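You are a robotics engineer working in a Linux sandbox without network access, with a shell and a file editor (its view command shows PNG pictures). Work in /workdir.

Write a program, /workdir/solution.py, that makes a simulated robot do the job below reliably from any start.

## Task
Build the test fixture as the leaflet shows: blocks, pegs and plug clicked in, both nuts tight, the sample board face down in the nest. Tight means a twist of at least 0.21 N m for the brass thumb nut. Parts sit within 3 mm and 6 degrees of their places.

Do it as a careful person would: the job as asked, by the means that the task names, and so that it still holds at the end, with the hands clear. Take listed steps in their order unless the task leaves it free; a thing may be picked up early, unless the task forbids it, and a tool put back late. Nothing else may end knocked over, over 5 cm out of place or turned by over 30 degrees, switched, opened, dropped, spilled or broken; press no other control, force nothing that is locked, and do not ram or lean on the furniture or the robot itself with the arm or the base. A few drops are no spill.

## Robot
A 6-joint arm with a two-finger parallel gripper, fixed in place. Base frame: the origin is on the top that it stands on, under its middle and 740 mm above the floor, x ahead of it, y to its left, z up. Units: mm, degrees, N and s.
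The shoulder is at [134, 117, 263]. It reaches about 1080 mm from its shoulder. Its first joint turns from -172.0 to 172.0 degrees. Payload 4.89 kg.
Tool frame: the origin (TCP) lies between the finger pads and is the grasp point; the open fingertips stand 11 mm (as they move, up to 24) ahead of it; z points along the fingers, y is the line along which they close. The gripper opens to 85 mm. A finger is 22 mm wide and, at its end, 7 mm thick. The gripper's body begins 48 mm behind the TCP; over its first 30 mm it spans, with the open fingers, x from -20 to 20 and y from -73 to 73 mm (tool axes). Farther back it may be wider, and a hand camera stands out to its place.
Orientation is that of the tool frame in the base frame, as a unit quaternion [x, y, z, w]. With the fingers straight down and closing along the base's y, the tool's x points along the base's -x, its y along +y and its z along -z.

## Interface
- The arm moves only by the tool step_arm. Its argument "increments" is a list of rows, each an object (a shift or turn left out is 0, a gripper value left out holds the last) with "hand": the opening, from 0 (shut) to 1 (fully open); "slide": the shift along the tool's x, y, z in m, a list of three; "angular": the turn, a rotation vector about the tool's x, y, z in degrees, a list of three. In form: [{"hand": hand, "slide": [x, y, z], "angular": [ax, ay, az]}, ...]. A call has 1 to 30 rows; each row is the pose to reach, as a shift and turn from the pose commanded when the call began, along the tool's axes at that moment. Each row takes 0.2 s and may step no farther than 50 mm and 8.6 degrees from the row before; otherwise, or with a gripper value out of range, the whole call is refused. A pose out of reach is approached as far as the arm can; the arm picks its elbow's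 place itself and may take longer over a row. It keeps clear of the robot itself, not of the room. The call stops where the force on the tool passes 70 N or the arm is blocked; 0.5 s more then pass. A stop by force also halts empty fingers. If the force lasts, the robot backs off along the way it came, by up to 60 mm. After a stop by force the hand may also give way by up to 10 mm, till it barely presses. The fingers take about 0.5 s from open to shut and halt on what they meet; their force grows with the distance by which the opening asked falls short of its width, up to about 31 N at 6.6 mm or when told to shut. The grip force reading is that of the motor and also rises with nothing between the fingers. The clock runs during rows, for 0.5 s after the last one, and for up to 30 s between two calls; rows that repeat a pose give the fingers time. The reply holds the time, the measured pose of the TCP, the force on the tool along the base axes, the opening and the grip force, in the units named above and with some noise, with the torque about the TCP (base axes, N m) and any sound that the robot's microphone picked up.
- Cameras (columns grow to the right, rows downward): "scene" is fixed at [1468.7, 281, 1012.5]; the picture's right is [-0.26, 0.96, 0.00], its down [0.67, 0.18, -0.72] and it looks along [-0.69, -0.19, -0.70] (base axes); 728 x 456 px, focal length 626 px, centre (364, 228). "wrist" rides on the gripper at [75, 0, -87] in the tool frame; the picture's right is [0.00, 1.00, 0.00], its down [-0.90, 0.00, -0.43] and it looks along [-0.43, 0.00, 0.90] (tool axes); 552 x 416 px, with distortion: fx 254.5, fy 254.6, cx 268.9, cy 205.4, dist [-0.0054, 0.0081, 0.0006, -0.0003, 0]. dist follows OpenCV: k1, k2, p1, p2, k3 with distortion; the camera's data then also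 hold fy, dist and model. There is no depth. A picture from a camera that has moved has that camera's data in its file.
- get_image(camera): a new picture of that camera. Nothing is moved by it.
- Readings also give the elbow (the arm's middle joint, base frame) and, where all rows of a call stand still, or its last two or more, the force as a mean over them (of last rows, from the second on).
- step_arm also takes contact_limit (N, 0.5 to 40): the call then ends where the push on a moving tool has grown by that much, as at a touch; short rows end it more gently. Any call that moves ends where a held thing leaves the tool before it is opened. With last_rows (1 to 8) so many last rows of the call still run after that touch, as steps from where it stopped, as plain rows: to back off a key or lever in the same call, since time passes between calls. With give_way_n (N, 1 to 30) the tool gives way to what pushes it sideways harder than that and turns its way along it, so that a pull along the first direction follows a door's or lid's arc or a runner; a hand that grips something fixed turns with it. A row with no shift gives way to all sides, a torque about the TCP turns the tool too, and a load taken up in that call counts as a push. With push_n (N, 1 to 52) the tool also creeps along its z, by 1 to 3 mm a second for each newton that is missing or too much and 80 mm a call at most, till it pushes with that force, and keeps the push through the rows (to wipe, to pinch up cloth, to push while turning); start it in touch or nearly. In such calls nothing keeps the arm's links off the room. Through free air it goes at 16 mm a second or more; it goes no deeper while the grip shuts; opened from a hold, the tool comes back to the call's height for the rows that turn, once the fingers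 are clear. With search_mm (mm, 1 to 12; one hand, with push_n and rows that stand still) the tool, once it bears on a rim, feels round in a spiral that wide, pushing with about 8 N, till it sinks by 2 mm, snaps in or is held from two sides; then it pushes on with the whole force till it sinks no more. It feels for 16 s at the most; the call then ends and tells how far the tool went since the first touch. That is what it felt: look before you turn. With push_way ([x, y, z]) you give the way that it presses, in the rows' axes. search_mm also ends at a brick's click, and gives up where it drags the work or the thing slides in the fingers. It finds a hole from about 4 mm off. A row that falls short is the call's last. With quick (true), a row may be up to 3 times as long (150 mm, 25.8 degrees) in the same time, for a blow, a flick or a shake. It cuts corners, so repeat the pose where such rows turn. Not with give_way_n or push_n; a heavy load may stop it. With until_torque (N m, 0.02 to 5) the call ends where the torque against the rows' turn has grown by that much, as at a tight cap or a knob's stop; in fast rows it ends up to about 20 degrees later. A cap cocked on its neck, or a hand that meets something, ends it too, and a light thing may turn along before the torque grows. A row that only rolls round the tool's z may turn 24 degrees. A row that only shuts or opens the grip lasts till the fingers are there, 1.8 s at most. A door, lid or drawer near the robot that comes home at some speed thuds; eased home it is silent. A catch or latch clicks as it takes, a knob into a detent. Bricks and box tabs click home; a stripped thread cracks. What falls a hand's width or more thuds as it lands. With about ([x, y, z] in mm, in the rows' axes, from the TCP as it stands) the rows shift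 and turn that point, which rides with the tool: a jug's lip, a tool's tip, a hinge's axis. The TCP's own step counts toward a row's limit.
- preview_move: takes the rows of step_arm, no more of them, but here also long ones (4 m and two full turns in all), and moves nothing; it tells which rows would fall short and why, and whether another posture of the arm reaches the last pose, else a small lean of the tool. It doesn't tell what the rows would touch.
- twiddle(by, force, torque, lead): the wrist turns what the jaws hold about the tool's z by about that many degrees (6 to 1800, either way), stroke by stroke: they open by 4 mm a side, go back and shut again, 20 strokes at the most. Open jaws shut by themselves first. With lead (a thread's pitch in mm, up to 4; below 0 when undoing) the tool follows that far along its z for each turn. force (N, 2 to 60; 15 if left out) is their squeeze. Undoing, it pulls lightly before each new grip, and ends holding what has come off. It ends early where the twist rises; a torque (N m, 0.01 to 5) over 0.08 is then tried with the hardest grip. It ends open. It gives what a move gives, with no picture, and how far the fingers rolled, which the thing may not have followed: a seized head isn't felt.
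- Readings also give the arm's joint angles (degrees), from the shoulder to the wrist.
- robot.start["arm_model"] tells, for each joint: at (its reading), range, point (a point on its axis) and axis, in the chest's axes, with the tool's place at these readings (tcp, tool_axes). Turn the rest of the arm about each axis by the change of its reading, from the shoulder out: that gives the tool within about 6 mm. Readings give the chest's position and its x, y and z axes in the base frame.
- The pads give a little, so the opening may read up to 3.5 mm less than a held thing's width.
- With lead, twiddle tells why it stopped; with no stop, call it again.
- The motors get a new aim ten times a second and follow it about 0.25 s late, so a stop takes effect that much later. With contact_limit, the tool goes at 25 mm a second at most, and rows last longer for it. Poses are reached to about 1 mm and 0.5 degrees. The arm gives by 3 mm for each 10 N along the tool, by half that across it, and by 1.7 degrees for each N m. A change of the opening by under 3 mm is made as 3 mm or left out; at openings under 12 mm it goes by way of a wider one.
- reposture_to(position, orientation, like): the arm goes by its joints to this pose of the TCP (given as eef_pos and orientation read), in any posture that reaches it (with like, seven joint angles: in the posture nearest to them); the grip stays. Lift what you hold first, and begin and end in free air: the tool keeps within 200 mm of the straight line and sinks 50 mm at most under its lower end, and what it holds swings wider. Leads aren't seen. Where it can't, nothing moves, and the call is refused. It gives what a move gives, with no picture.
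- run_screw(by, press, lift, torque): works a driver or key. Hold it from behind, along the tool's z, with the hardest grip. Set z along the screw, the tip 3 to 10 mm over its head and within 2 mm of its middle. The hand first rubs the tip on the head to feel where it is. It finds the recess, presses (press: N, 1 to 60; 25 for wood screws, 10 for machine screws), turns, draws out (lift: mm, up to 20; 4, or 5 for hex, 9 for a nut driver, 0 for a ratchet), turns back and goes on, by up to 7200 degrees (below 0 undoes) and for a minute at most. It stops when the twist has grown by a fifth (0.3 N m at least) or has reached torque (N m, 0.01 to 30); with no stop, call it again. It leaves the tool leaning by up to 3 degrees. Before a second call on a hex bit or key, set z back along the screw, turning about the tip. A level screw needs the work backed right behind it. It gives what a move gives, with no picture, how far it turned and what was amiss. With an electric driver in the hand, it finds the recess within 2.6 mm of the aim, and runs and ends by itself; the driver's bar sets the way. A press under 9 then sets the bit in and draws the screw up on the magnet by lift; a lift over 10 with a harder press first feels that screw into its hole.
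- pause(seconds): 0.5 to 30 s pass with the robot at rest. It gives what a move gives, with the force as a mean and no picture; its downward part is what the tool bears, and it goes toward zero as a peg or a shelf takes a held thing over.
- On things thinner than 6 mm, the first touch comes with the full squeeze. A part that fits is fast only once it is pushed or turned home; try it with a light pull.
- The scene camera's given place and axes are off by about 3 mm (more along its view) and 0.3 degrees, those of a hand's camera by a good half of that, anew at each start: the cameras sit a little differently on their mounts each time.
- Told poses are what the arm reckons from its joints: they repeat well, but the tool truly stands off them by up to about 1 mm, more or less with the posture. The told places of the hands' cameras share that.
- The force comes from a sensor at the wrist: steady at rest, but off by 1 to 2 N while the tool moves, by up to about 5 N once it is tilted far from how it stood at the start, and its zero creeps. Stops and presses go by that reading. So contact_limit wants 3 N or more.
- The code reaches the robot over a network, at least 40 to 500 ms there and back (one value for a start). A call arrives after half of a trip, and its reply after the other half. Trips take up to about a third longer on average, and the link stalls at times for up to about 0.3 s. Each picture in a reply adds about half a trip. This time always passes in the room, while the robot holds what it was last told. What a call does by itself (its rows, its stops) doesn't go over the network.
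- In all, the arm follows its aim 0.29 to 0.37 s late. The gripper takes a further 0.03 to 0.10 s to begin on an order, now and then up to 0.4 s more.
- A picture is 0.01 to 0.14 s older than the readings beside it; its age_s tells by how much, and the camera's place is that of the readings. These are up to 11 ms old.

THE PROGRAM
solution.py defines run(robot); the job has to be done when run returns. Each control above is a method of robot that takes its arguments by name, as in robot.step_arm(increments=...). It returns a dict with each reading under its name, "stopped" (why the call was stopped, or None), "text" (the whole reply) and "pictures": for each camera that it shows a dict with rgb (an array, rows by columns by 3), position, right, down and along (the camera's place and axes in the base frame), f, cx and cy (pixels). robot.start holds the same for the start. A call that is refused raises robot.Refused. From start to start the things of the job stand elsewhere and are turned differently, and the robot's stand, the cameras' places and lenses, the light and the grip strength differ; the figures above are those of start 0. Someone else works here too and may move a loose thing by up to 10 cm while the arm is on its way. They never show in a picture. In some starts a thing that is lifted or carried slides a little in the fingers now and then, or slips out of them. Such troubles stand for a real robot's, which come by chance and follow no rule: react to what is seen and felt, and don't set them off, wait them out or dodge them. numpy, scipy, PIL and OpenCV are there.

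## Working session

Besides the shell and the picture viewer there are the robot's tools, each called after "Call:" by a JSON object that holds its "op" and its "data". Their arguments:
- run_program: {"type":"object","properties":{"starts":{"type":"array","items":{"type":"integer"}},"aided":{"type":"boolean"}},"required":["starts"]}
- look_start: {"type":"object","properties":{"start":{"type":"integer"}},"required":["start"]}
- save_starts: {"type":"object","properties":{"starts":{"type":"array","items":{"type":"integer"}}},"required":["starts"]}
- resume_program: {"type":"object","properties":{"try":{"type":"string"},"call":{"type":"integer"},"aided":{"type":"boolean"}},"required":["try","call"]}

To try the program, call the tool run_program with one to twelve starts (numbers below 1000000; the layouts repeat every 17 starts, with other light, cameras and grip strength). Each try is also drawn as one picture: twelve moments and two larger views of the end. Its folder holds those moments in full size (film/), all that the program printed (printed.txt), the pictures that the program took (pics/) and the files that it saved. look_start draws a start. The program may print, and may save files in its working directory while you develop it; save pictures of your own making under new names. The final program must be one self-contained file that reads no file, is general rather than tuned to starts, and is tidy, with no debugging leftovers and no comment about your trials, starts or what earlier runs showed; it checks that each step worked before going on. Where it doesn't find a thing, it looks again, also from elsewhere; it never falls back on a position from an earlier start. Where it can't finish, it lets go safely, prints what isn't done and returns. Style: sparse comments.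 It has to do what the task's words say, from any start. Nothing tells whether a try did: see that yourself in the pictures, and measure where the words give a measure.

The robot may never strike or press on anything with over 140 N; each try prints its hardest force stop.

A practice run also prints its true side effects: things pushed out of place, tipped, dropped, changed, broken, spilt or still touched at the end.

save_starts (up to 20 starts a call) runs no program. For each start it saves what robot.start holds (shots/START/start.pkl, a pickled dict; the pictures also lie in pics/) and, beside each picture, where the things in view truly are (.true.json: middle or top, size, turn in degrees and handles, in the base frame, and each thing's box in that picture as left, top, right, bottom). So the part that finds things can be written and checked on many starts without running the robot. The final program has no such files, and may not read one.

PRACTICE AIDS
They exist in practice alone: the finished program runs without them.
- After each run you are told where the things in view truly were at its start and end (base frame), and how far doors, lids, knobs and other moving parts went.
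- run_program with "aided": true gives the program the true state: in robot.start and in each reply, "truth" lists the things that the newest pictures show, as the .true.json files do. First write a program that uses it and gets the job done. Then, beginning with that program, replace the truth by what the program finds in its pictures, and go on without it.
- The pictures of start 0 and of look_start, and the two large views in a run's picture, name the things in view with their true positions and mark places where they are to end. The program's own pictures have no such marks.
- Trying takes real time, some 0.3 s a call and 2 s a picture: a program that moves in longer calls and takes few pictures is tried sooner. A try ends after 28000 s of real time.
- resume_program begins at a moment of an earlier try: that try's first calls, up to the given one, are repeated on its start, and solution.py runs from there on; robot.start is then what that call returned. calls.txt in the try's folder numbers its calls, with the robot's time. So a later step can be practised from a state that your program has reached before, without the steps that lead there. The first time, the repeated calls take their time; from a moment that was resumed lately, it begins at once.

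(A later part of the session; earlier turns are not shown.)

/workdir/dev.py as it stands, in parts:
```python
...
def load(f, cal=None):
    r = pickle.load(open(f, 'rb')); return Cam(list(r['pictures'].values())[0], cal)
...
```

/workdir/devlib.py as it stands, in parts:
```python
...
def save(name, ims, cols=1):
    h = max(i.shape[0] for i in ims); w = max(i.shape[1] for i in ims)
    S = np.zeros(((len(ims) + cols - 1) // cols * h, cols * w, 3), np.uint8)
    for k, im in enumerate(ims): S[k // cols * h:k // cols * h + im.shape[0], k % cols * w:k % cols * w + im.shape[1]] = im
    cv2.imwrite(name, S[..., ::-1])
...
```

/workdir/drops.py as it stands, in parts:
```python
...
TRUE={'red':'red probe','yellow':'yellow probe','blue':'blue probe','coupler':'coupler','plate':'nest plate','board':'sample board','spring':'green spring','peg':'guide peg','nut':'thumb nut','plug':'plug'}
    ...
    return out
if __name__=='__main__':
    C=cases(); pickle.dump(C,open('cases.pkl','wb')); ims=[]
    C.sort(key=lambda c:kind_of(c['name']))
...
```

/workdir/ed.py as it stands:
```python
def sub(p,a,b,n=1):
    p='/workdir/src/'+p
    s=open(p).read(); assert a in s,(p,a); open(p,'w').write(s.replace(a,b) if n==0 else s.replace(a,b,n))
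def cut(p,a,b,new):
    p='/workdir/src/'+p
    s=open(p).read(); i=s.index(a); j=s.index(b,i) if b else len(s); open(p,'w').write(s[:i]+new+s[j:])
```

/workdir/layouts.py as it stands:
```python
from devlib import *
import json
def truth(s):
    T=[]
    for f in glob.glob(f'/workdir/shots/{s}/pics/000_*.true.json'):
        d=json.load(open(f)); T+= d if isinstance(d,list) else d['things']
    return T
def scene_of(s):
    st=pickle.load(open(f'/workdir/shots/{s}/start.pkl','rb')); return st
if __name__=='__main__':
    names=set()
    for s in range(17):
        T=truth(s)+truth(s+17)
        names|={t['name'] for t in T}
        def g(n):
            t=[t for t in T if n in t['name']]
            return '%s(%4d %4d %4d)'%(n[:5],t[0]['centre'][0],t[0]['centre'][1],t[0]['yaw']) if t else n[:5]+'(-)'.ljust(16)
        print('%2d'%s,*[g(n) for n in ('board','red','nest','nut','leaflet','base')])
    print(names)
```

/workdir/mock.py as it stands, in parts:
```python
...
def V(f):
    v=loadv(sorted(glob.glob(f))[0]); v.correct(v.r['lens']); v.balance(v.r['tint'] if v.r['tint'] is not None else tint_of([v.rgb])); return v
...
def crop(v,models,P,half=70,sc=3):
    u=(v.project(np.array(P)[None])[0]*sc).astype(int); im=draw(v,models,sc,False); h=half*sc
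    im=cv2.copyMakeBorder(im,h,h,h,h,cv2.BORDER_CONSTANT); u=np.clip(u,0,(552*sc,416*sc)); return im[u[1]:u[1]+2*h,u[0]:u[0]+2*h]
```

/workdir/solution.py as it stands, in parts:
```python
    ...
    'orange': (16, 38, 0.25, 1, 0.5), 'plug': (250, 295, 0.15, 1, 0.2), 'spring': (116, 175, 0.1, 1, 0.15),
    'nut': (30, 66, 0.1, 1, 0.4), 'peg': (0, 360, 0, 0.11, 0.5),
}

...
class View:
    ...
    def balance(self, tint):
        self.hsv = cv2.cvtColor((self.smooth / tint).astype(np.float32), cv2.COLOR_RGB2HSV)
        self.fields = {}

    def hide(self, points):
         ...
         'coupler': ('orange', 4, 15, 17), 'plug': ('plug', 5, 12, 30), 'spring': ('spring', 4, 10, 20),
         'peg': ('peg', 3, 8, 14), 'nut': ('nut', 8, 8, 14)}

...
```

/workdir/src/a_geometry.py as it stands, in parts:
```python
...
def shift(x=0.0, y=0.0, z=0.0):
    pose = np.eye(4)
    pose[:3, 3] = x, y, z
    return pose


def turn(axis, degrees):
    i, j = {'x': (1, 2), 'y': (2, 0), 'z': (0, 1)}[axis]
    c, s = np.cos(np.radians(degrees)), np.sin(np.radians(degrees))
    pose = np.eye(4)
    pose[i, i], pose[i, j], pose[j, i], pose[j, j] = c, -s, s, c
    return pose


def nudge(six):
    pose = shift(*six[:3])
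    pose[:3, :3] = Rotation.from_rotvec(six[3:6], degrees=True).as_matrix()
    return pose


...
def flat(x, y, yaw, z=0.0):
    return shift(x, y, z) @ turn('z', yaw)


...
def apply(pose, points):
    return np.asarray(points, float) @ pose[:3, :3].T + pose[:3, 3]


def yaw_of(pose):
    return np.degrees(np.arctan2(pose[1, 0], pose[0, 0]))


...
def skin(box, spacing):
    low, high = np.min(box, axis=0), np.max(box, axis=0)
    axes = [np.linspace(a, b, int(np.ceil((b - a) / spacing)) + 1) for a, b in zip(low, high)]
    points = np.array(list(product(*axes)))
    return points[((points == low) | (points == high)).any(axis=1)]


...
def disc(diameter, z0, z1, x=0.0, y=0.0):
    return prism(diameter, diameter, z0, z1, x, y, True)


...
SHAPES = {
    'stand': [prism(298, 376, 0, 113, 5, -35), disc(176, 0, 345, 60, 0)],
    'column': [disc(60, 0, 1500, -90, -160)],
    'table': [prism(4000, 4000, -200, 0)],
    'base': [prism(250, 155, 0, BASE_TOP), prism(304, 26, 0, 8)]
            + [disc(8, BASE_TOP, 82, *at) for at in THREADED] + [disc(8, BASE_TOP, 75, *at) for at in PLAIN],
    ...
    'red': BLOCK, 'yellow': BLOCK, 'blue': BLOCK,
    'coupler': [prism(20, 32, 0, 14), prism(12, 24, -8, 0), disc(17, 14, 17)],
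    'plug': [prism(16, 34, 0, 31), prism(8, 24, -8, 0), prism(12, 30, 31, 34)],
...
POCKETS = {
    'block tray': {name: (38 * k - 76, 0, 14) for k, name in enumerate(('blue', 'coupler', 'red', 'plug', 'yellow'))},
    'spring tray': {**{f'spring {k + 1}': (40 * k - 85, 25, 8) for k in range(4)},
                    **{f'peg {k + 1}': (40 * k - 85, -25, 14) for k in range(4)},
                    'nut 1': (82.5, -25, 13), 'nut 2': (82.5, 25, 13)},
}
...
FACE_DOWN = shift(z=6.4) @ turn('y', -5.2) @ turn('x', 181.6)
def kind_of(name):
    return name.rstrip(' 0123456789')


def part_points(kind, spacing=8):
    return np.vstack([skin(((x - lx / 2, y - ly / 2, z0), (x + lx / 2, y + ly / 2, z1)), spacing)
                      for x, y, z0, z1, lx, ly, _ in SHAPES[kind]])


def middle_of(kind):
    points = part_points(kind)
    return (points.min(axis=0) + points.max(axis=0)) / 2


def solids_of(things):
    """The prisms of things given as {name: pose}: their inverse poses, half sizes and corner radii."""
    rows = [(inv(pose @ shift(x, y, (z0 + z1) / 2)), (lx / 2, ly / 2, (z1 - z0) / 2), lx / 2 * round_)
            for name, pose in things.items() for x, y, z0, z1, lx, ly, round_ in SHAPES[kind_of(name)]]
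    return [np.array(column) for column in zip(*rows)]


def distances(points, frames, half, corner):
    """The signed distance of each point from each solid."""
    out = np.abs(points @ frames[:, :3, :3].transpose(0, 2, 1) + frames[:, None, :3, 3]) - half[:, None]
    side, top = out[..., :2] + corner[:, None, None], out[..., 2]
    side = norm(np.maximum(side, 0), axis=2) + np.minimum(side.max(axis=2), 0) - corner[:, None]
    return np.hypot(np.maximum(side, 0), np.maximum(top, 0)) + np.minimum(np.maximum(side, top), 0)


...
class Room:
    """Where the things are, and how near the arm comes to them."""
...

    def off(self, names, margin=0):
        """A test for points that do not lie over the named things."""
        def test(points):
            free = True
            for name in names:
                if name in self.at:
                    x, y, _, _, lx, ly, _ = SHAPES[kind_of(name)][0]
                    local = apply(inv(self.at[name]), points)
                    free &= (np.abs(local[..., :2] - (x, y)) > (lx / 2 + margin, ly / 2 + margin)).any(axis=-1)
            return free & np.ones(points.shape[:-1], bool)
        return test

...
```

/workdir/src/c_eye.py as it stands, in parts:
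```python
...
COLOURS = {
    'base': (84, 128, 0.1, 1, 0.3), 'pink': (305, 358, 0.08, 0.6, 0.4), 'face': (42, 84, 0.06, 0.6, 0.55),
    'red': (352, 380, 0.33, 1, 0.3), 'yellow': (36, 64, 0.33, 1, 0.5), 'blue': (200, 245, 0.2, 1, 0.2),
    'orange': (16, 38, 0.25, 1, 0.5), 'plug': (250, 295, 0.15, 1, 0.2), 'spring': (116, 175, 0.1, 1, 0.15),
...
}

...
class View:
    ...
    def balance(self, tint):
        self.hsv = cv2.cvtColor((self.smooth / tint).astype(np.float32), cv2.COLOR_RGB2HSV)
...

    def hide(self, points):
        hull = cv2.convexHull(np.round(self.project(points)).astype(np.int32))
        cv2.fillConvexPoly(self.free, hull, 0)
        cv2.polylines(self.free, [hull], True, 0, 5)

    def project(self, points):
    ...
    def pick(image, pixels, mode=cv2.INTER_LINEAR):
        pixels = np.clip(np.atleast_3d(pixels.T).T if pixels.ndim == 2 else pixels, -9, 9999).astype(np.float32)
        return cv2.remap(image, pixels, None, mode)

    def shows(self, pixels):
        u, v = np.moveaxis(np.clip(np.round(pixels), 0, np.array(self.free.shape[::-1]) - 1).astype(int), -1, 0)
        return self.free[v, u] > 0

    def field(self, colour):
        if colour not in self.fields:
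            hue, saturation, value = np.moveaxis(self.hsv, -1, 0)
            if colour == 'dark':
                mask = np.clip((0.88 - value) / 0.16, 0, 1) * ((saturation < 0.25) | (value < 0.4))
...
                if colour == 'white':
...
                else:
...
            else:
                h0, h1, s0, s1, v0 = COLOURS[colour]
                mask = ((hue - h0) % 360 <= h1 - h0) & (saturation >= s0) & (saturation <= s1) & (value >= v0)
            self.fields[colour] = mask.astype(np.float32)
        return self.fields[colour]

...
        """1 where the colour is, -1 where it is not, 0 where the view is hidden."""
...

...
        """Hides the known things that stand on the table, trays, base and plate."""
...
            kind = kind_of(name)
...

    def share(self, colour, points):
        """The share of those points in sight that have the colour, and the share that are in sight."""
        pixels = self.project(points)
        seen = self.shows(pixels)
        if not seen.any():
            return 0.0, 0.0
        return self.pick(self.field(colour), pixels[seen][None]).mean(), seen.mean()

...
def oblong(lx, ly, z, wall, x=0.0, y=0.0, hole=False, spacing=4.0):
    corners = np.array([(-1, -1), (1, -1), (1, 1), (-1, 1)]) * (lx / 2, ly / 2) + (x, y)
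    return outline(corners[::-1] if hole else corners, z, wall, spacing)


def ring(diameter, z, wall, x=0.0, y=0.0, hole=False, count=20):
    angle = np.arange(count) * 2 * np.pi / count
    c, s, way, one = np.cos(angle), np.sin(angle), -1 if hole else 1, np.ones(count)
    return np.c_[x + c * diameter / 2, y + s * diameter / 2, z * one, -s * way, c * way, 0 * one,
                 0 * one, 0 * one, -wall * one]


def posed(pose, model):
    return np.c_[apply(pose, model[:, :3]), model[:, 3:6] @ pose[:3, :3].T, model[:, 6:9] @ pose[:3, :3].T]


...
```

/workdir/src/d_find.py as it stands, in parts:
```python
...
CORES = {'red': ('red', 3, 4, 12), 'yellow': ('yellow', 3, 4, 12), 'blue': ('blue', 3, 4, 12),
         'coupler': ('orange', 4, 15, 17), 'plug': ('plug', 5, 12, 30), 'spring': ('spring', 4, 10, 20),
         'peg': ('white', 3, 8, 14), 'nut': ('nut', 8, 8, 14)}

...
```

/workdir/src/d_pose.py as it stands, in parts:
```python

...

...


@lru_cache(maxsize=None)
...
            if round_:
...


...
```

```bash
cd /workdir && grep -n "def least_gap\|def solids_of\|def middle_of" src/a_geometry.py && python - <<'E'
from ed import *
sub('c_eye.py',"""    'nut': (30, 66, 0.1, 1, 0.4), 'peg': (0, 360, 0, 0.11, 0.5),
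""","""    'nut': (30, 66, 0.1, 1, 0.15),
""")
sub('c_eye.py',"""            else:
                h0, h1, s0, s1, v0 = COLOURS[colour]
""","""            elif colour == 'black':
                mask = np.clip((0.62 - value) / 0.15, 0, 1) * ((saturation < 0.2) | (value < 0.3))
            elif colour in ('white', 'grey'):
                around = cv2.cvtColor((cv2.medianBlur(self.rgb, 75) / self.tint).astype(np.float32), cv2.COLOR_RGB2HSV)
                brighter, tinted = value / (around[..., 2] + 0.01), around[..., 1] > 0.1
                if colour == 'white':
                    mask = np.where(tinted, value > 0.8, np.clip((brighter - 1.05) / 0.1, 0, 1))
                else:
                    mask = (value > 0.55) * np.where(tinted, 1, 0.5 + np.clip(np.abs(brighter - 1) / 0.2, 0, 0.5))
                mask = mask * (saturation < np.maximum(0.09, around[..., 1] / 2))
            else:
                h0, h1, s0, s1, v0 = COLOURS[colour]
""")
sub('c_eye.py',"        self.fields = {}\n","        self.tint, self.fields = tint, {}\n")
sub('d_find.py',"'peg': ('peg', 3, 8, 14)","'peg': ('white', 3, 8, 14)")
open('/workdir/src/d_pose.py','w').write('''

# ---------------------------------------------------------------- a part's pose from its colours

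# the colour of each prism in a part's shape; the one that tells the part best comes first in KEY
LOOKS = {'red': ('red', 'black', None), 'yellow': ('yellow', 'black', None), 'blue': ('blue', 'black', None),
         'coupler': ('grey', 'black', 'orange'), 'plug': ('plug', 'black', 'plug'), 'peg': ('white',) * 3,
         'spring': ('spring',), 'nut': ('nut', 'nut'), 'board': ('face', 'face', None, 'black'),
         'plate': ('dark', 'white', 'orange', None)}
DIRECTIONS = skin(((-3, -3, -3), (3, 3, 3)), 1) / norm(skin(((-3, -3, -3), (3, 3, 3)), 1), axis=1, keepdims=True)


@lru_cache(maxsize=None)
def patches(kind):
    """Small patches of a part's surface: places, normals times area, colours, and the directions they show from."""
    spacing = {'plate': 9, 'board': 4.5}.get(kind, 2.8)
    places, normals, colours = [], [], []
    for (x, y, z0, z1, lx, ly, round_), colour in zip(SHAPES[kind], LOOKS[kind]):
        size = np.array([lx, ly, z1 - z0])
        for axis, side in product(range(3) if colour else (), (-1, 1)):
            ticks = [(np.arange(n) + 0.5) * 2 / n - 1 for n in np.ceil(size / spacing)]
            ticks[axis] = [side]
            unit = np.array(list(product(*ticks)), float)
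            normal = np.eye(3)[[axis] * len(unit)] * side * np.prod(size) / size[axis] / len(unit)
            if round_:
                shrink = (np.abs(unit[:, :2]).max(axis=1) + 1e-9) / (norm(unit[:, :2], axis=1) + 1e-9)
                unit[:, :2] *= shrink[:, None]
                normal = (normal if axis == 2 else unit * (1, 1, 0) * norm(normal[0])) * shrink[:, None] ** 2
            places.append(unit * size / 2 + (x, y, (z0 + z1) / 2))
            normals.append(normal)
            colours += ['dark' if colour == 'face' and (axis, side) == (2, -1) else colour] * len(unit)
    places, solids = np.vstack(places), solids_of({kind: np.eye(4)})
    rays = DIRECTIONS[:, None] * np.geomspace(1, 30, 10)[:, None]
    shown = [distances((places[:, None] + ray).reshape(-1, 3), *solids).min(axis=0).reshape(len(places), -1).min(axis=1) > -0.1
             for ray in rays]
    return places, np.vstack(normals), np.array(colours), np.array(shown)


def agreement(views, kind, poses):
    """For each pose: the picture area where the part's colours are right less that where they are wrong, and the sum."""
    places, normals, colours, shown = patches(kind)
    right, whole = np.zeros(len(poses)), np.zeros(len(poses))
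    turned = poses[:, :3, :3].transpose(0, 2, 1)
    for view in views:
        eye = (turned @ (view.pose[:3, 3] - poses[:, :3, 3])[..., None])[..., 0]
        facing = np.maximum(eye @ normals.T - (places * normals).sum(axis=1), 0)
        area = facing * shown[np.argmax(eye @ DIRECTIONS.T, axis=1)] * view.focal.prod()
        area /= ((eye ** 2).sum(axis=1)[:, None] - 2 * eye @ places.T + (places ** 2).sum(axis=1)) ** 1.5
        pixels = view.project(places @ turned + poses[:, None, :3, 3])
        for colour in set(colours):
            these = colours == colour
            vote = view.pick(view.votes(colour), pixels[:, these])
            right += (area[:, these] * vote).sum(axis=1)
        whole += (area * view.shows(pixels)).sum(axis=1)
    return right, whole


def climb(views, kind, poses, spread, rounds=14, brood=16):
    """Improves each pose by random steps about the part's middle; `spread` is in the room's axes."""
    random, middle = np.random.default_rng(0), middle_of(kind)
    for scale in np.geomspace(1, 0.06, rounds):
        steps = random.normal(size=(len(poses), brood, 6)) * spread * scale
        steps[:, 0] = 0
        steps[:, 1::3, :3] *= 0.2
        steps[:, 2::3, 3:] *= 0.2
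        tries = np.repeat(poses, brood, axis=0)
        centres = tries[:, :3, :3] @ middle + tries[:, :3, 3] + steps[..., :3].reshape(-1, 3)
        tries[:, :3, :3] = Rotation.from_rotvec(steps[..., 3:].reshape(-1, 3), degrees=True).as_matrix() @ tries[:, :3, :3]
        tries[:, :3, 3] = centres - tries[:, :3, :3] @ middle
        right, whole = agreement(views, kind, tries)
        best = np.arange(len(poses)) * brood + right.reshape(-1, brood).argmax(axis=1)
        poses = tries[best]
    order = np.argsort(-right[best])
    return poses[order], right[best][order], (right / np.maximum(whole, 30))[best][order]


STANCES = [np.eye(4), turn('y', 90), turn('y', -90), turn('x', 90), turn('x', -90), turn('x', 180)]


def pose_near(views, kind, point):
    """The pose of a part that lies anyhow with its middle near the point, and how well it agrees, from -1 to 1."""
    middle = middle_of(kind)
    spins = [turn('z', yaw) @ stance for stance in STANCES for yaw in range(0, 360, 10)]
    spins += [nudge(np.r_[0, 0, 0, spin]) for spin in Rotation.random(400, random_state=0).as_rotvec(degrees=True)]
    poses = shift(*point) @ np.array(spins) @ shift(*-middle)
    poses = poses[np.argsort(-agreement(views, kind, poses)[0])[:120]]
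    poses = climb(views, kind, poses, (5, 5, 4, 12, 12, 12), 5, 8)[0]
    poses = climb(views, kind, poses[:24], (2, 2, 2, 12, 12, 12), 8)[0]
    poses, score, quality = climb(views, kind, poses[:5], (1, 1, 1, 5, 5, 5), 12, 30)
    up = poses[0, 2, :3]
    axis = np.argmax(np.abs(up))
    face = np.eye(3)[axis] * np.sign(up[axis]) if axis == 2 or not SHAPES[kind][0][-1] else up * (1, 1, 0)
    level = poses[0] @ shift(*middle) @ nudge(np.r_[0, 0, 0, Rotation.align_vectors([up], [face])[0].as_rotvec(degrees=True)])
    levels, level_score, level_quality = climb(views, kind, (level @ shift(*-middle))[None], (1, 1, 1, 0, 0, 4), 12, 40)
    return (levels[0], level_quality[0]) if level_score[0] > 0.97 * score[0] else (poses[0], quality[0])


def likely_spots(views, kind, around, size):
    """Points where the views agree on a part's telling colour, best first."""
    colour, radius = CORES[kind][:2]
    x, y = np.meshgrid(*[np.arange(-size, size + 1, 3.0)] * 2)
    grid = np.array([np.stack([x + around[0], y + around[1], 0 * x + z], axis=-1) for z in range(6, 90, 7)])
    score, count = np.zeros(grid.shape[:3]), np.zeros(grid.shape[:3])
    for view in views:
        scale = view.focal[0] / view.pose[2, 3]
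        blurred = cv2.GaussianBlur(view.field(colour) * view.free, (0, 0), radius * scale)
        for k, level in enumerate(grid):
            pixels = view.project(level)
            score[k] += view.pick(blurred, pixels)
            count[k] += view.shows(pixels)
    score = score / (count + 1) - grid[..., 2] / 2000
    for _ in range(3):
        k = np.unravel_index(np.argmax(score), score.shape)
        if score[k] > 0.1:
            yield grid[k]
            score[norm(grid[..., :2] - grid[k][:2], axis=-1) < 25] = 0
''')
sub('c_eye.py',"    def share(self","""    def votes(self, colour):
        \"\"\"1 where the colour is, -1 where it is not, 0 where the view is hidden.\"\"\"
        if (colour,) not in self.fields:
            self.fields[colour, ] = cv2.GaussianBlur((2 * self.field(colour) - 1) * self.free, (0, 0), 1.0)
        return self.fields[colour, ]

    def blot_out(self, things):
        \"\"\"Hides the known things that stand on the table, trays, base and plate.\"\"\"
        for name, pose in things.items():
            kind = kind_of(name)
            for x, y, z0, z1, lx, ly, round_ in SHAPES[kind][kind in ('base', 'plate'):] * (kind in (*LOOKS, 'base', 'leaflet')):
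                rim = ring(lx, 0, 0, x, y)[:, :3] if round_ else oblong(lx, ly, 0, 0, x, y)[:, :3]
                points = apply(pose, np.vstack([rim + (0, 0, z) for z in (z0, z1)]))
                points = points[apply(inv(self.pose), points)[:, 2] > 20]
                if len(points):
                    self.hide(points)
        self.balance(self.tint)

    def share(self""")
E
cat > t13.py <<'E'
from mock import *
import multiprocessing as mp
C=pickle.load(open('cases.pkl','rb'))
C=[c for c in C if c['true']['centre'][2]>-50 and (len(sys.argv)<2 or kind_of(c['name']) in sys.argv[1:])]; C.sort(key=lambda c:kind_of(c['name']))
from drops import TRUE
def wire(kind,P):
    m=[]
    for x,y,z0,z1,lx,ly,r in SHAPES[kind]:
        for z in (z0,z1): m.append(ring(lx,z,0,x,y) if r else oblong(lx,ly,z,0,x,y,spacing=2.5))
    return posed(P,np.vstack(m))
def one(c):
    kind=kind_of(c['name']); t=c['true']; vs=[V(f) for f in c['files']]; t0=time.time()
    at={k:p for k,p in vs[0].r['at'].items() if k!=c['name']}
    for v in vs:
        v.blot_out(at)
        for o in v.truth:   # earlier drops of the same experiment
            for k,n in TRUE.items():
                if n in o['name'] and norm(np.subtract(o['centre'],t['centre']))>3 and not any(kind_of(a)==k and norm(apply(p,middle_of(k))-o['centre'])<5 for a,p in at.items()):
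                    v.hide(np.array(o['centre'])+DIRECTIONS*min(o['size'])*.62)
    best=None
    for p in likely_spots(vs,kind,c['origin'][:3,3],130):
        P,q=pose_near(vs,kind,p)
        if best is None or q>best[1]: best=P,q,p
        if q>.6: break
    if best is None: return '%s %s NOT FOUND'%(c['run'][14:],c['name']),crop(vs[0],[],t['centre'],42,2).copy()
    P,q,p=best; e=apply(P,middle_of(kind))-t['centre']; tilt=np.degrees(np.arccos(np.clip(P[2,2],-1,1)))
    vv=[v for v in vs if v.shows(v.project(np.array([t['centre']])))[0]] or vs
    im=crop(vv[0],[wire(kind,P)],t['centre'],42,2).copy(); cv2.putText(im,'%s %s'%(c['run'][14:],c['name']),(2,12),0,.45,(255,0,0),1)
    return '%s %-8s q%.2f spot %.0f e %s tilt %.0f/%d yaw %.0f/%.0f  %.1fs'%(c['run'][14:],c['name'],q,norm(p-t['centre']),e.round(1),tilt,t['tilt'],yaw_of(P),t['yaw'],time.time()-t0),im
if __name__=='__main__':
    R=mp.Pool(2).map(one,C,1); print('\n'.join(r[0] for r in R)); save('v/a.png',[r[1] for r in R],11)
E
export OMP_NUM_THREADS=1 OPENBLAS_NUM_THREADS=1; time python t13.py
```

```text
241:def middle_of(kind):
246:def solids_of(things):
261:def least_gap(solids, spheres):multiprocessing.pool.RemoteTraceback: 
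"""
Traceback (most recent call last):
  File "/workdir/t13.py", line 21, in one
    for p in likely_spots(vs,kind,c['origin'][:3,3],130):
             ~~~~~~~~~~~~^^^^^^^^^^^^^^^^^^^^^^^^^^^^^^^
  File "<string>", line 100, in likely_spots
KeyError: 'board'
"""

The above exception was the direct cause of the following exception:

Traceback (most recent call last):
  File "/workdir/t13.py", line 31, in <module>
    R=mp.Pool(2).map(one,C,1); print('\n'.join(r[0] for r in R)); save('v/a.png',[r[1] for r in R],11)
KeyError: 'board'

real	1m21.203s
user	2m28.563s
sys	0m8.341s
```

```bash
cd /workdir && python - <<'E'
from ed import *
sub('d_find.py',"'nut': ('nut', 8, 8, 14)}","'nut': ('nut', 8, 8, 14),\n         'board': ('face', 14, 2, 2), 'plate': ('dark', 40, 10, 10)}")
E
export OMP_NUM_THREADS=1 OPENBLAS_NUM_THREADS=1; time python t13.py
```

```text
13 blue     q0.84 spot 18 e [-0.6  0.5 -1.4] tilt 90/96 yaw -12/-137  5.0s
6 blue     q0.87 spot 7 e [-1.2 -0.6  1.9] tilt 90/90 yaw 159/-110  5.5s
7 blue     q0.79 spot 5 e [-0.  -0.5  2. ] tilt 90/90 yaw 122/42  4.3s
13 board    q0.77 spot 16 e [-0.3  0.1  2. ] tilt 0/0 yaw 13/-76  5.5s
16 board    q0.78 spot 16 e [ 1.2 -1.2  2.4] tilt 0/0 yaw 62/-29  5.2s
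6 board    q0.76 spot 15 e [0.7 0.2 0.1] tilt 0/0 yaw 44/-46  3.3s
7 board    q0.75 spot 16 e [ 0.9  0.1 -0.8] tilt 0/0 yaw 51/-38  4.5s
13 coupler  q0.60 spot 6 e [-1.3  0.6 -3. ] tilt 20/28 yaw -130/53  15.0s
16 coupler  q0.55 spot 7 e [ 0.4 -1.1 -0.8] tilt 0/0 yaw 29/29  16.9s
6 coupler  q0.60 spot 13 e [ 0.4 -1.3  1.5] tilt 85/90 yaw 131/38  17.1s
13 nut 1    q0.80 spot 2 e [-0.  -0.1 -0.4] tilt 0/0 yaw -156/52  3.6s
13 nut 2    q0.91 spot 9 e [-0.6  1.4 -0.3] tilt 137/139 yaw -60/-77  3.3s
16 nut 1    q0.80 spot 8 e [ 0.8 -1.   0.9] tilt 0/0 yaw 140/35  4.0s
16 nut 2    q0.68 spot 58 e [ 36.6 -32.6   7.3] tilt 180/0 yaw -126/57  4.0s
6 nut 1    q0.70 spot 2 e [-0.6 -0.  -0.1] tilt 0/0 yaw -12/53  3.2s
6 nut 2    q0.71 spot 63 e [ 44.9 -31.4   7.7] tilt 145/0 yaw -71/37  3.7s
7 nut 1    q0.78 spot 2 e [ 0.2 -1.1  1.5] tilt 0/0 yaw -3/47  4.4s
13 peg 3    q0.64 spot 6 e [-1.9  2.   1. ] tilt 49/90 yaw 162/-80  2.1s
13 peg 4    q0.85 spot 4 e [-3.1  0.9 -0.4] tilt 10/90 yaw 8/-84  2.4s
16 peg 1    q0.84 spot 6 e [ 1.9 -0.8  1.6] tilt 21/90 yaw -107/-169  1.7s
16 peg 3    q0.76 spot 1 e [-0.1 -0.3  1.7] tilt 53/90 yaw -138/44  2.1s
6 peg 3    q0.84 spot 10 e [ 1.2 -1.  -1.6] tilt 19/117 yaw -136/45  2.1s
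6 peg 4    q0.86 spot 10 e [-4.1  0.8 -1.7] tilt 20/90 yaw -127/-39  2.1s
6 peg 2    q0.72 spot 14 e [-1.5  0.6  4.6] tilt 94/90 yaw 108/61  2.1s
7 peg 1    q0.82 spot 7 e [-1.  -0.8  3.4] tilt 51/90 yaw 18/10  2.1s
7 peg 3    q0.67 spot 14 e [ 0.  -2.1  6.2] tilt 28/90 yaw -64/25  2.1s
7 peg 4    q0.85 spot 3 e [-2.4 -1.4  1.5] tilt 0/90 yaw 114/-152  2.0s
7 peg 2    q0.70 spot 2 e [ 0.3 -0.5  1.4] tilt 90/90 yaw 24/25  2.1s
13 red      q0.82 spot 5 e [-1.2 -0.5  0.4] tilt 90/90 yaw -168/47  4.6s
16 red      q0.82 spot 11 e [ 0.3 -0.3  2.9] tilt 77/90 yaw -149/-110  4.7s
6 red      q0.79 spot 9 e [-1.4 -0.7  2.4] tilt 90/90 yaw -65/-118  4.4s
7 red      q0.78 spot 14 e [-0.5 -0.3  0.1] tilt 59/61 yaw -141/40  4.3s
13 spring 3 q0.57 spot 17 e [-1.1  0.2 -2.9] tilt 90/90 yaw 70/-109  4.0s
16 spring 1 q0.59 spot 8 e [-0.6 -1.1 -2.9] tilt 90/78 yaw 149/-6  2.0s
16 spring 3 q0.92 spot 6 e [-0.5 -0.2  1. ] tilt 0/0 yaw 81/0  2.0s
16 spring 4 q0.67 spot 2 e [ 0.5 -0.1 -2.9] tilt 90/68 yaw -43/-33  2.0s
6 spring 1 q0.59 spot 18 e [-0.4  0.8 -1.9] tilt 154/90 yaw -2/135  4.1s
6 spring 3 q0.51 spot 3 e [-1.2  0.5 -0.1] tilt 90/90 yaw -10/-10  4.0s
7 spring 1 q0.57 spot 11 e [-0.3 -0.3  0.1] tilt 180/0 yaw 92/51  2.1s
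7 spring 3 q0.57 spot 3 e [-0.7 -1.  -0.7] tilt 90/90 yaw 40/41  1.8s
7 spring 4 q0.90 spot 7 e [0.  0.2 1.6] tilt 180/180 yaw 171/-30  2.0s
13 yellow   q0.80 spot 10 e [-0.1  0.4  0.7] tilt 80/90 yaw 102/36  4.8s
16 yellow   q0.77 spot 7 e [1.6 0.2 1.5] tilt 87/90 yaw -119/-126  4.9s
6 yellow   q0.80 spot 5 e [-0.7  0.   2.5] tilt 75/90 yaw 53/71  4.3s
7 yellow   q0.73 spot 6 e [-0.1 -0.2 -0.7] tilt 90/90 yaw -110/101  4.4s
real	1m39.323s
user	2m56.672s
sys	0m9.919s
```

View /workdir/v/a.png

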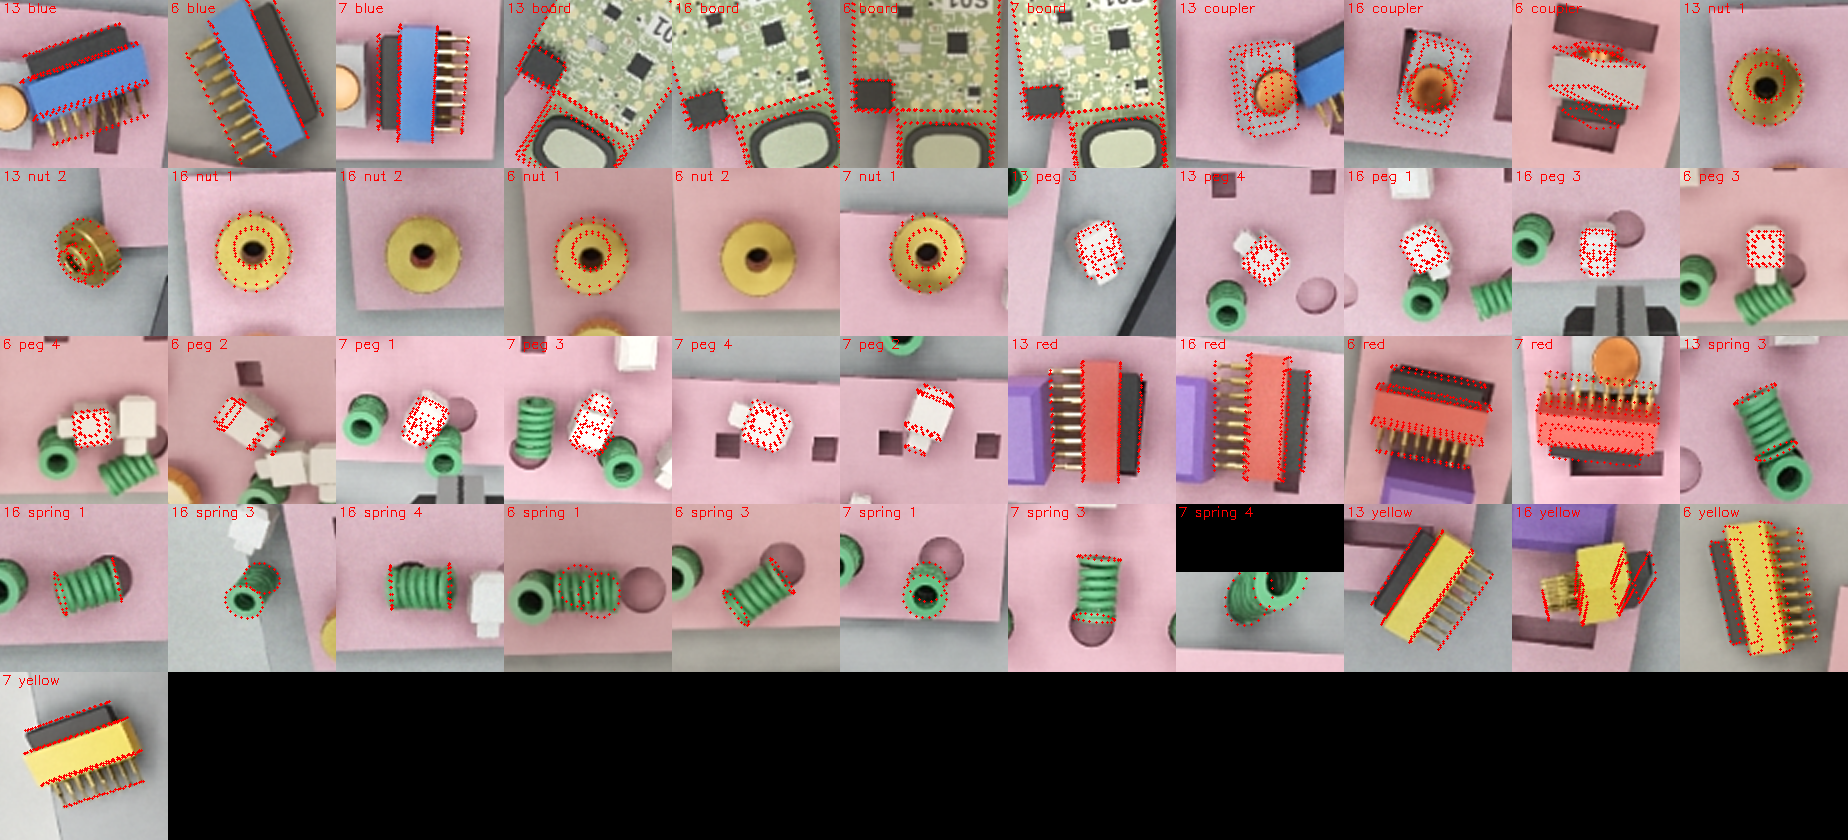

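```bash
cd /workdir && cat > t14.py <<'E'
from mock import *
C=pickle.load(open('cases.pkl','rb')); ims=[]
for c in C:
    kind=kind_of(c['name']); t=c['true']
    if kind in sys.argv[1:] and t['centre'][2]>-50 and len(ims)<60:
        for f in c['files']:
            v=V(f); ims.append(crop(v,[],t['centre'],25,3).copy())
            g=v.field(LOOKS[kind][0]); v.rgb=np.repeat((g*255).astype(np.uint8)[...,None],3,2); ims.append(crop(v,[],t['centre'],25,3).copy())
save('v/a.png',ims,12)
E
python t14.py peg coupler
```

```text
(no output)
```

View /workdir/v/a.png

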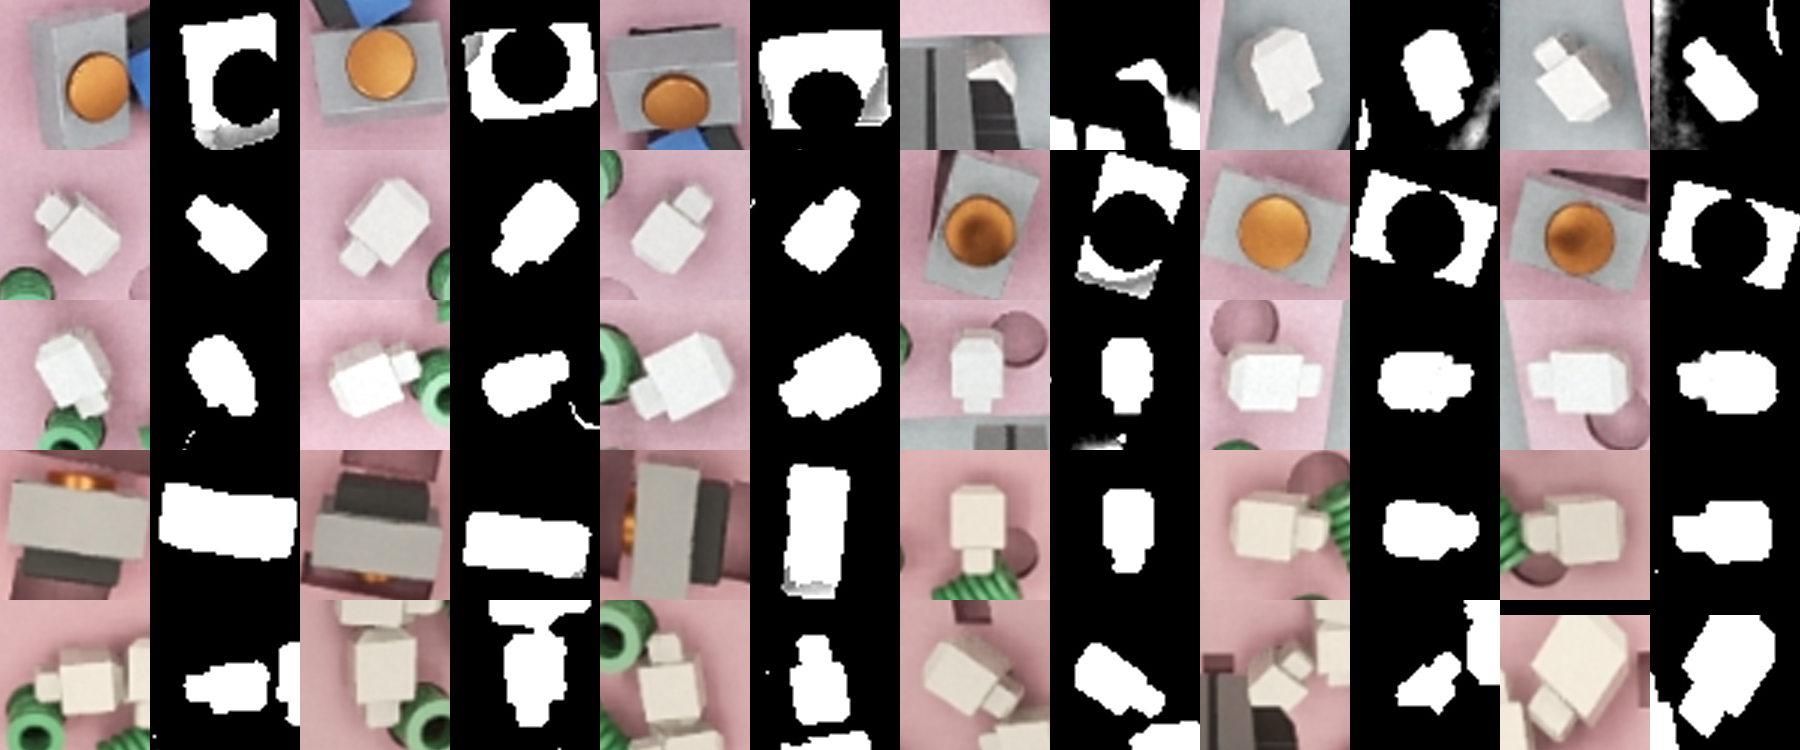

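```bash
cd /workdir && grep -h "grasp<take" runs/025_start1/log.txt | sed 's/.*\] o/o/' | tr '\n' ';' && python - <<'E'
from ed import *
sub('d_pose.py',"""            right += (area[:, these] * vote).sum(axis=1)
""","""            if colour == 'white':
                # only faces that look up are brighter than the table
                area[:, these] *= np.clip(poses[:, 2, :3] @ normals[these].T / norm(normals[these], axis=1) * 2, 0.05, 1)
            right += (area[:, these] * vote).sum(axis=1)
""")
cut('d_pose.py',"STANCES = ","def likely_spots",'''def stances(kind):
    """The ways a part can rest on a level top, upright first, with its middle over the origin."""
    ways = [np.eye(4), turn('y', 90), turn('y', -90), turn('x', 90), turn('x', -90), turn('x', 180)]
    ways = {'plate': ways[:1], 'board': [ways[0], FACE_DOWN], 'spring': ways[:2], 'nut': [ways[0], ways[1], ways[5]],
            'peg': [ways[0], ways[1], ways[5]]}.get(kind, ways)
    return [shift(*-apply(way, middle_of(kind))[:2], -apply(way, part_points(kind))[:, 2].min()) @ way for way in ways]


def pose_near(views, kind, point, floors, seats=()):
    """The pose of a part whose middle is near the point, and how well it agrees, from -1 to 1.

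    It is likely to rest on one of the floors or to sit in one of the seats, but may lean on something.
    """
    def search(poses, spread):
        poses = poses[np.argsort(-agreement(views, kind, poses)[0])[:150]]
        for count, scale, rounds, brood in ((150, 1, 5, 8), (24, 0.6, 8, 14), (4, 0.3, 10, 30)):
            poses, score, quality = climb(views, kind, poses[:count], np.array(spread) * scale, rounds, brood)
        return poses, score[0], quality[0]

    resting = [flat(*point[:2], yaw, floor) @ way for floor in floors for way in stances(kind) for yaw in range(0, 360, 15)]
    resting, score, quality = search(np.array(resting + list(seats)), (5, 5, 0, 0, 0, 10))
    spins = np.array([nudge(np.r_[0, 0, 0, spin]) for spin in Rotation.random(500, random_state=0).as_rotvec(degrees=True)])
    leaning = search(np.r_[resting, shift(*point) @ spins @ shift(*-middle_of(kind))], (4, 4, 4, 15, 15, 15))
    return (resting[0], quality) if score > 0.88 * leaning[1] else (leaning[0][0], leaning[2])


''')
sub('a_geometry.py',"disc(17, 14, 17)","disc(16, 14, 17)")
sub('a_geometry.py',"    def off(self",'''    def floors(self, point):
        """The heights of the level tops at or next to a point."""
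        return [0.0] + [self.at[name][2, 3] + SHAPES[name][0][3] for name in SUPPORTS
                        if name in self.at and not self.off([name], 12)(point)]

    def off(self''')
sub('a_geometry.py',"EASEL = ","SUPPORTS = ('base', 'plate', 'block tray', 'spring tray', 'rest')\nEASEL = ")
s=open('/workdir/t13.py').read()
s=s.replace("P,q=pose_near(vs,kind,p)","rm=Room(); rm.at=at; P,q=pose_near(vs,kind,p,rm.floors(p),[at[tr]@shift(*POCKETS[tr][c['name']]) for tr in POCKETS if c['name'] in POCKETS[tr]])").replace("if q>.6","if q>.45")
open('/workdir/t13.py','w').write(s)
E
export OMP_NUM_THREADS=1 OPENBLAS_NUM_THREADS=1; time python t13.py
```

```text
o 55.9 g 32.3 ;o 55.9 g 32.1 ;o 43.9 g 31.9 ;o 43.9 g 32.4 ;o 43.9 g 32.2 ;o 32.0 g 33.6 ;o 16.1 g 34.4 ;o 14.8 g 33.7 ;o 16.1 g 33.7 ;o 16.1 g 33.8 ;o 12.7 g 34.0 ;o 28.1 g 33.8 ;o 28.1 g 32.6 ;o 14.0 g 34.5 ;o 14.0 g 33.7 ;o 14.0 g 34.2 ;o 14.0 g 33.9 ;o 34.1 g 32.2 ;o 55.9 g 31.9 ;13 blue     q0.82 spot 18 e [-0.9 -0.1 -7. ] tilt 90/96 yaw 153/-137  8.1s
6 blue     q0.88 spot 7 e [-0.8 -0.8  0. ] tilt 90/90 yaw 72/-110  8.7s
7 blue     q0.79 spot 5 e [-0.1 -0.4  0. ] tilt 90/90 yaw 43/42  6.9s
13 board    q0.78 spot 16 e [-0.4  0.2  0.2] tilt 0/0 yaw 14/-76  8.0s
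16 board    q0.78 spot 16 e [ 1.3 -1.   0.2] tilt 0/0 yaw 61/-29  7.6s
6 board    q0.76 spot 15 e [0.5 0.1 0.2] tilt 0/0 yaw 44/-46  5.6s
7 board    q0.75 spot 16 e [ 0.7 -0.1  0.2] tilt 0/0 yaw 51/-38  5.5s
13 coupler  q0.57 spot 6 e [-1.5  0.6 -2.4] tilt 19/28 yaw -130/53  10.3s
16 coupler  q0.51 spot 7 e [ 0.4 -1.1 -0.5] tilt 0/0 yaw -152/29  9.4s
6 coupler  q0.63 spot 13 e [ 0.4 -1.3 -1.1] tilt 86/90 yaw -49/38  28.0s
13 nut 1    q0.80 spot 2 e [-0.  -0.1 -0.5] tilt 0/0 yaw 88/52  7.1s
13 nut 2    q0.76 spot 9 e [-1.3 -0.3 -7.5] tilt 0/139 yaw 133/-77  6.7s
16 nut 1    q0.81 spot 8 e [ 0.8 -0.8 -0.5] tilt 0/0 yaw 14/35  5.7s
16 nut 2    q0.75 spot 58 e [-0.1 -0.5 -0.5] tilt 0/0 yaw 46/57  4.7s
6 nut 1    q0.70 spot 2 e [-0.7 -0.  -0.5] tilt 0/0 yaw 103/53  6.9s
6 nut 2    q0.77 spot 63 e [-0.6  0.6 -0.5] tilt 0/0 yaw 52/37  6.2s
7 nut 1    q0.79 spot 2 e [ 0.1 -0.9 -0.5] tilt 0/0 yaw -141/47  6.6s
13 peg 3    q0.75 spot 6 e [-0.   0.5  0. ] tilt 90/90 yaw -104/-80  3.6s
13 peg 4    q0.87 spot 4 e [0.6 0.6 0. ] tilt 90/90 yaw -174/-84  4.0s
16 peg 1    q0.89 spot 6 e [-0.1 -1.5  0. ] tilt 90/90 yaw -21/-169  4.1s
16 peg 3    q0.91 spot 1 e [ 0.8 -1.2  0. ] tilt 90/90 yaw -46/44  4.0s
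6 peg 3    q0.84 spot 10 e [-0.4 -0.4 -2.1] tilt 38/117 yaw 45/45  3.8s
6 peg 4    q0.87 spot 10 e [-2.6  3.2 -2. ] tilt 36/90 yaw 47/-39  4.0s
6 peg 2    q0.87 spot 14 e [-1.1 -0.1  0. ] tilt 90/90 yaw 4/61  3.8s
7 peg 1    q0.87 spot 7 e [ 0.4 -1.6  0. ] tilt 90/90 yaw -80/10  4.0s
7 peg 3    q0.86 spot 14 e [ 0.3 -1.4  0. ] tilt 90/90 yaw 116/25  3.8s
7 peg 4    q0.86 spot 3 e [ 0.  -0.3  0. ] tilt 90/90 yaw -155/-152  4.0s
7 peg 2    q0.87 spot 2 e [ 0.4 -0.4  0. ] tilt 90/90 yaw -64/25  3.8s
13 red      q0.82 spot 5 e [-1.2 -0.5  0. ] tilt 90/90 yaw -136/47  8.5s
16 red      q0.79 spot 11 e [-0.2 -0.6  0. ] tilt 90/90 yaw -138/-110  8.1s
6 red      q0.80 spot 9 e [-1.2 -0.6  0. ] tilt 90/90 yaw -146/-118  7.1s
7 red      q0.78 spot 14 e [-0.5 -0.4  0.5] tilt 59/61 yaw -141/40  8.0s
13 spring 3 q0.54 spot 17 e [-1.3  0.9  1. ] tilt 90/90 yaw 162/-109  3.0s
16 spring 1 q0.56 spot 8 e [-0.5 -1.3  0. ] tilt 90/78 yaw -121/-6  3.2s
16 spring 3 q0.93 spot 6 e [ 0.  -0.2  0. ] tilt 0/0 yaw -81/0  2.9s
16 spring 4 q0.60 spot 2 e [ 0.8 -0.3  2. ] tilt 90/68 yaw -131/-33  3.2s
6 spring 1 q0.46 spot 18 e [-0.1  0.5  1. ] tilt 90/90 yaw 45/135  3.3s
6 spring 3 q0.50 spot 3 e [-1.   0.5  1. ] tilt 90/90 yaw 80/-10  3.3s
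7 spring 1 q0.58 spot 11 e [-0.3 -0.2  0. ] tilt 0/0 yaw 178/51  3.3s
7 spring 3 q0.56 spot 3 e [-0.7 -1.1  1. ] tilt 90/90 yaw 129/41  3.2s
7 spring 4 q0.92 spot 7 e [ 0.  -0.6  0. ] tilt 0/180 yaw -46/-30  2.9s
13 yellow   q0.74 spot 10 e [-0.2 -0.1  0. ] tilt 90/90 yaw -77/36  8.4s
16 yellow   q0.79 spot 7 e [1.5 0.2 0.3] tilt 87/90 yaw 61/-126  8.2s
6 yellow   q0.73 spot 5 e [-0.2  0.4  0. ] tilt 90/90 yaw -129/71  7.0s
7 yellow   q0.73 spot 6 e [-0.3 -0.   0. ] tilt 90/90 yaw 63/101  7.2s
real	2m19.772s
user	4m20.627s
sys	0m12.902s
```

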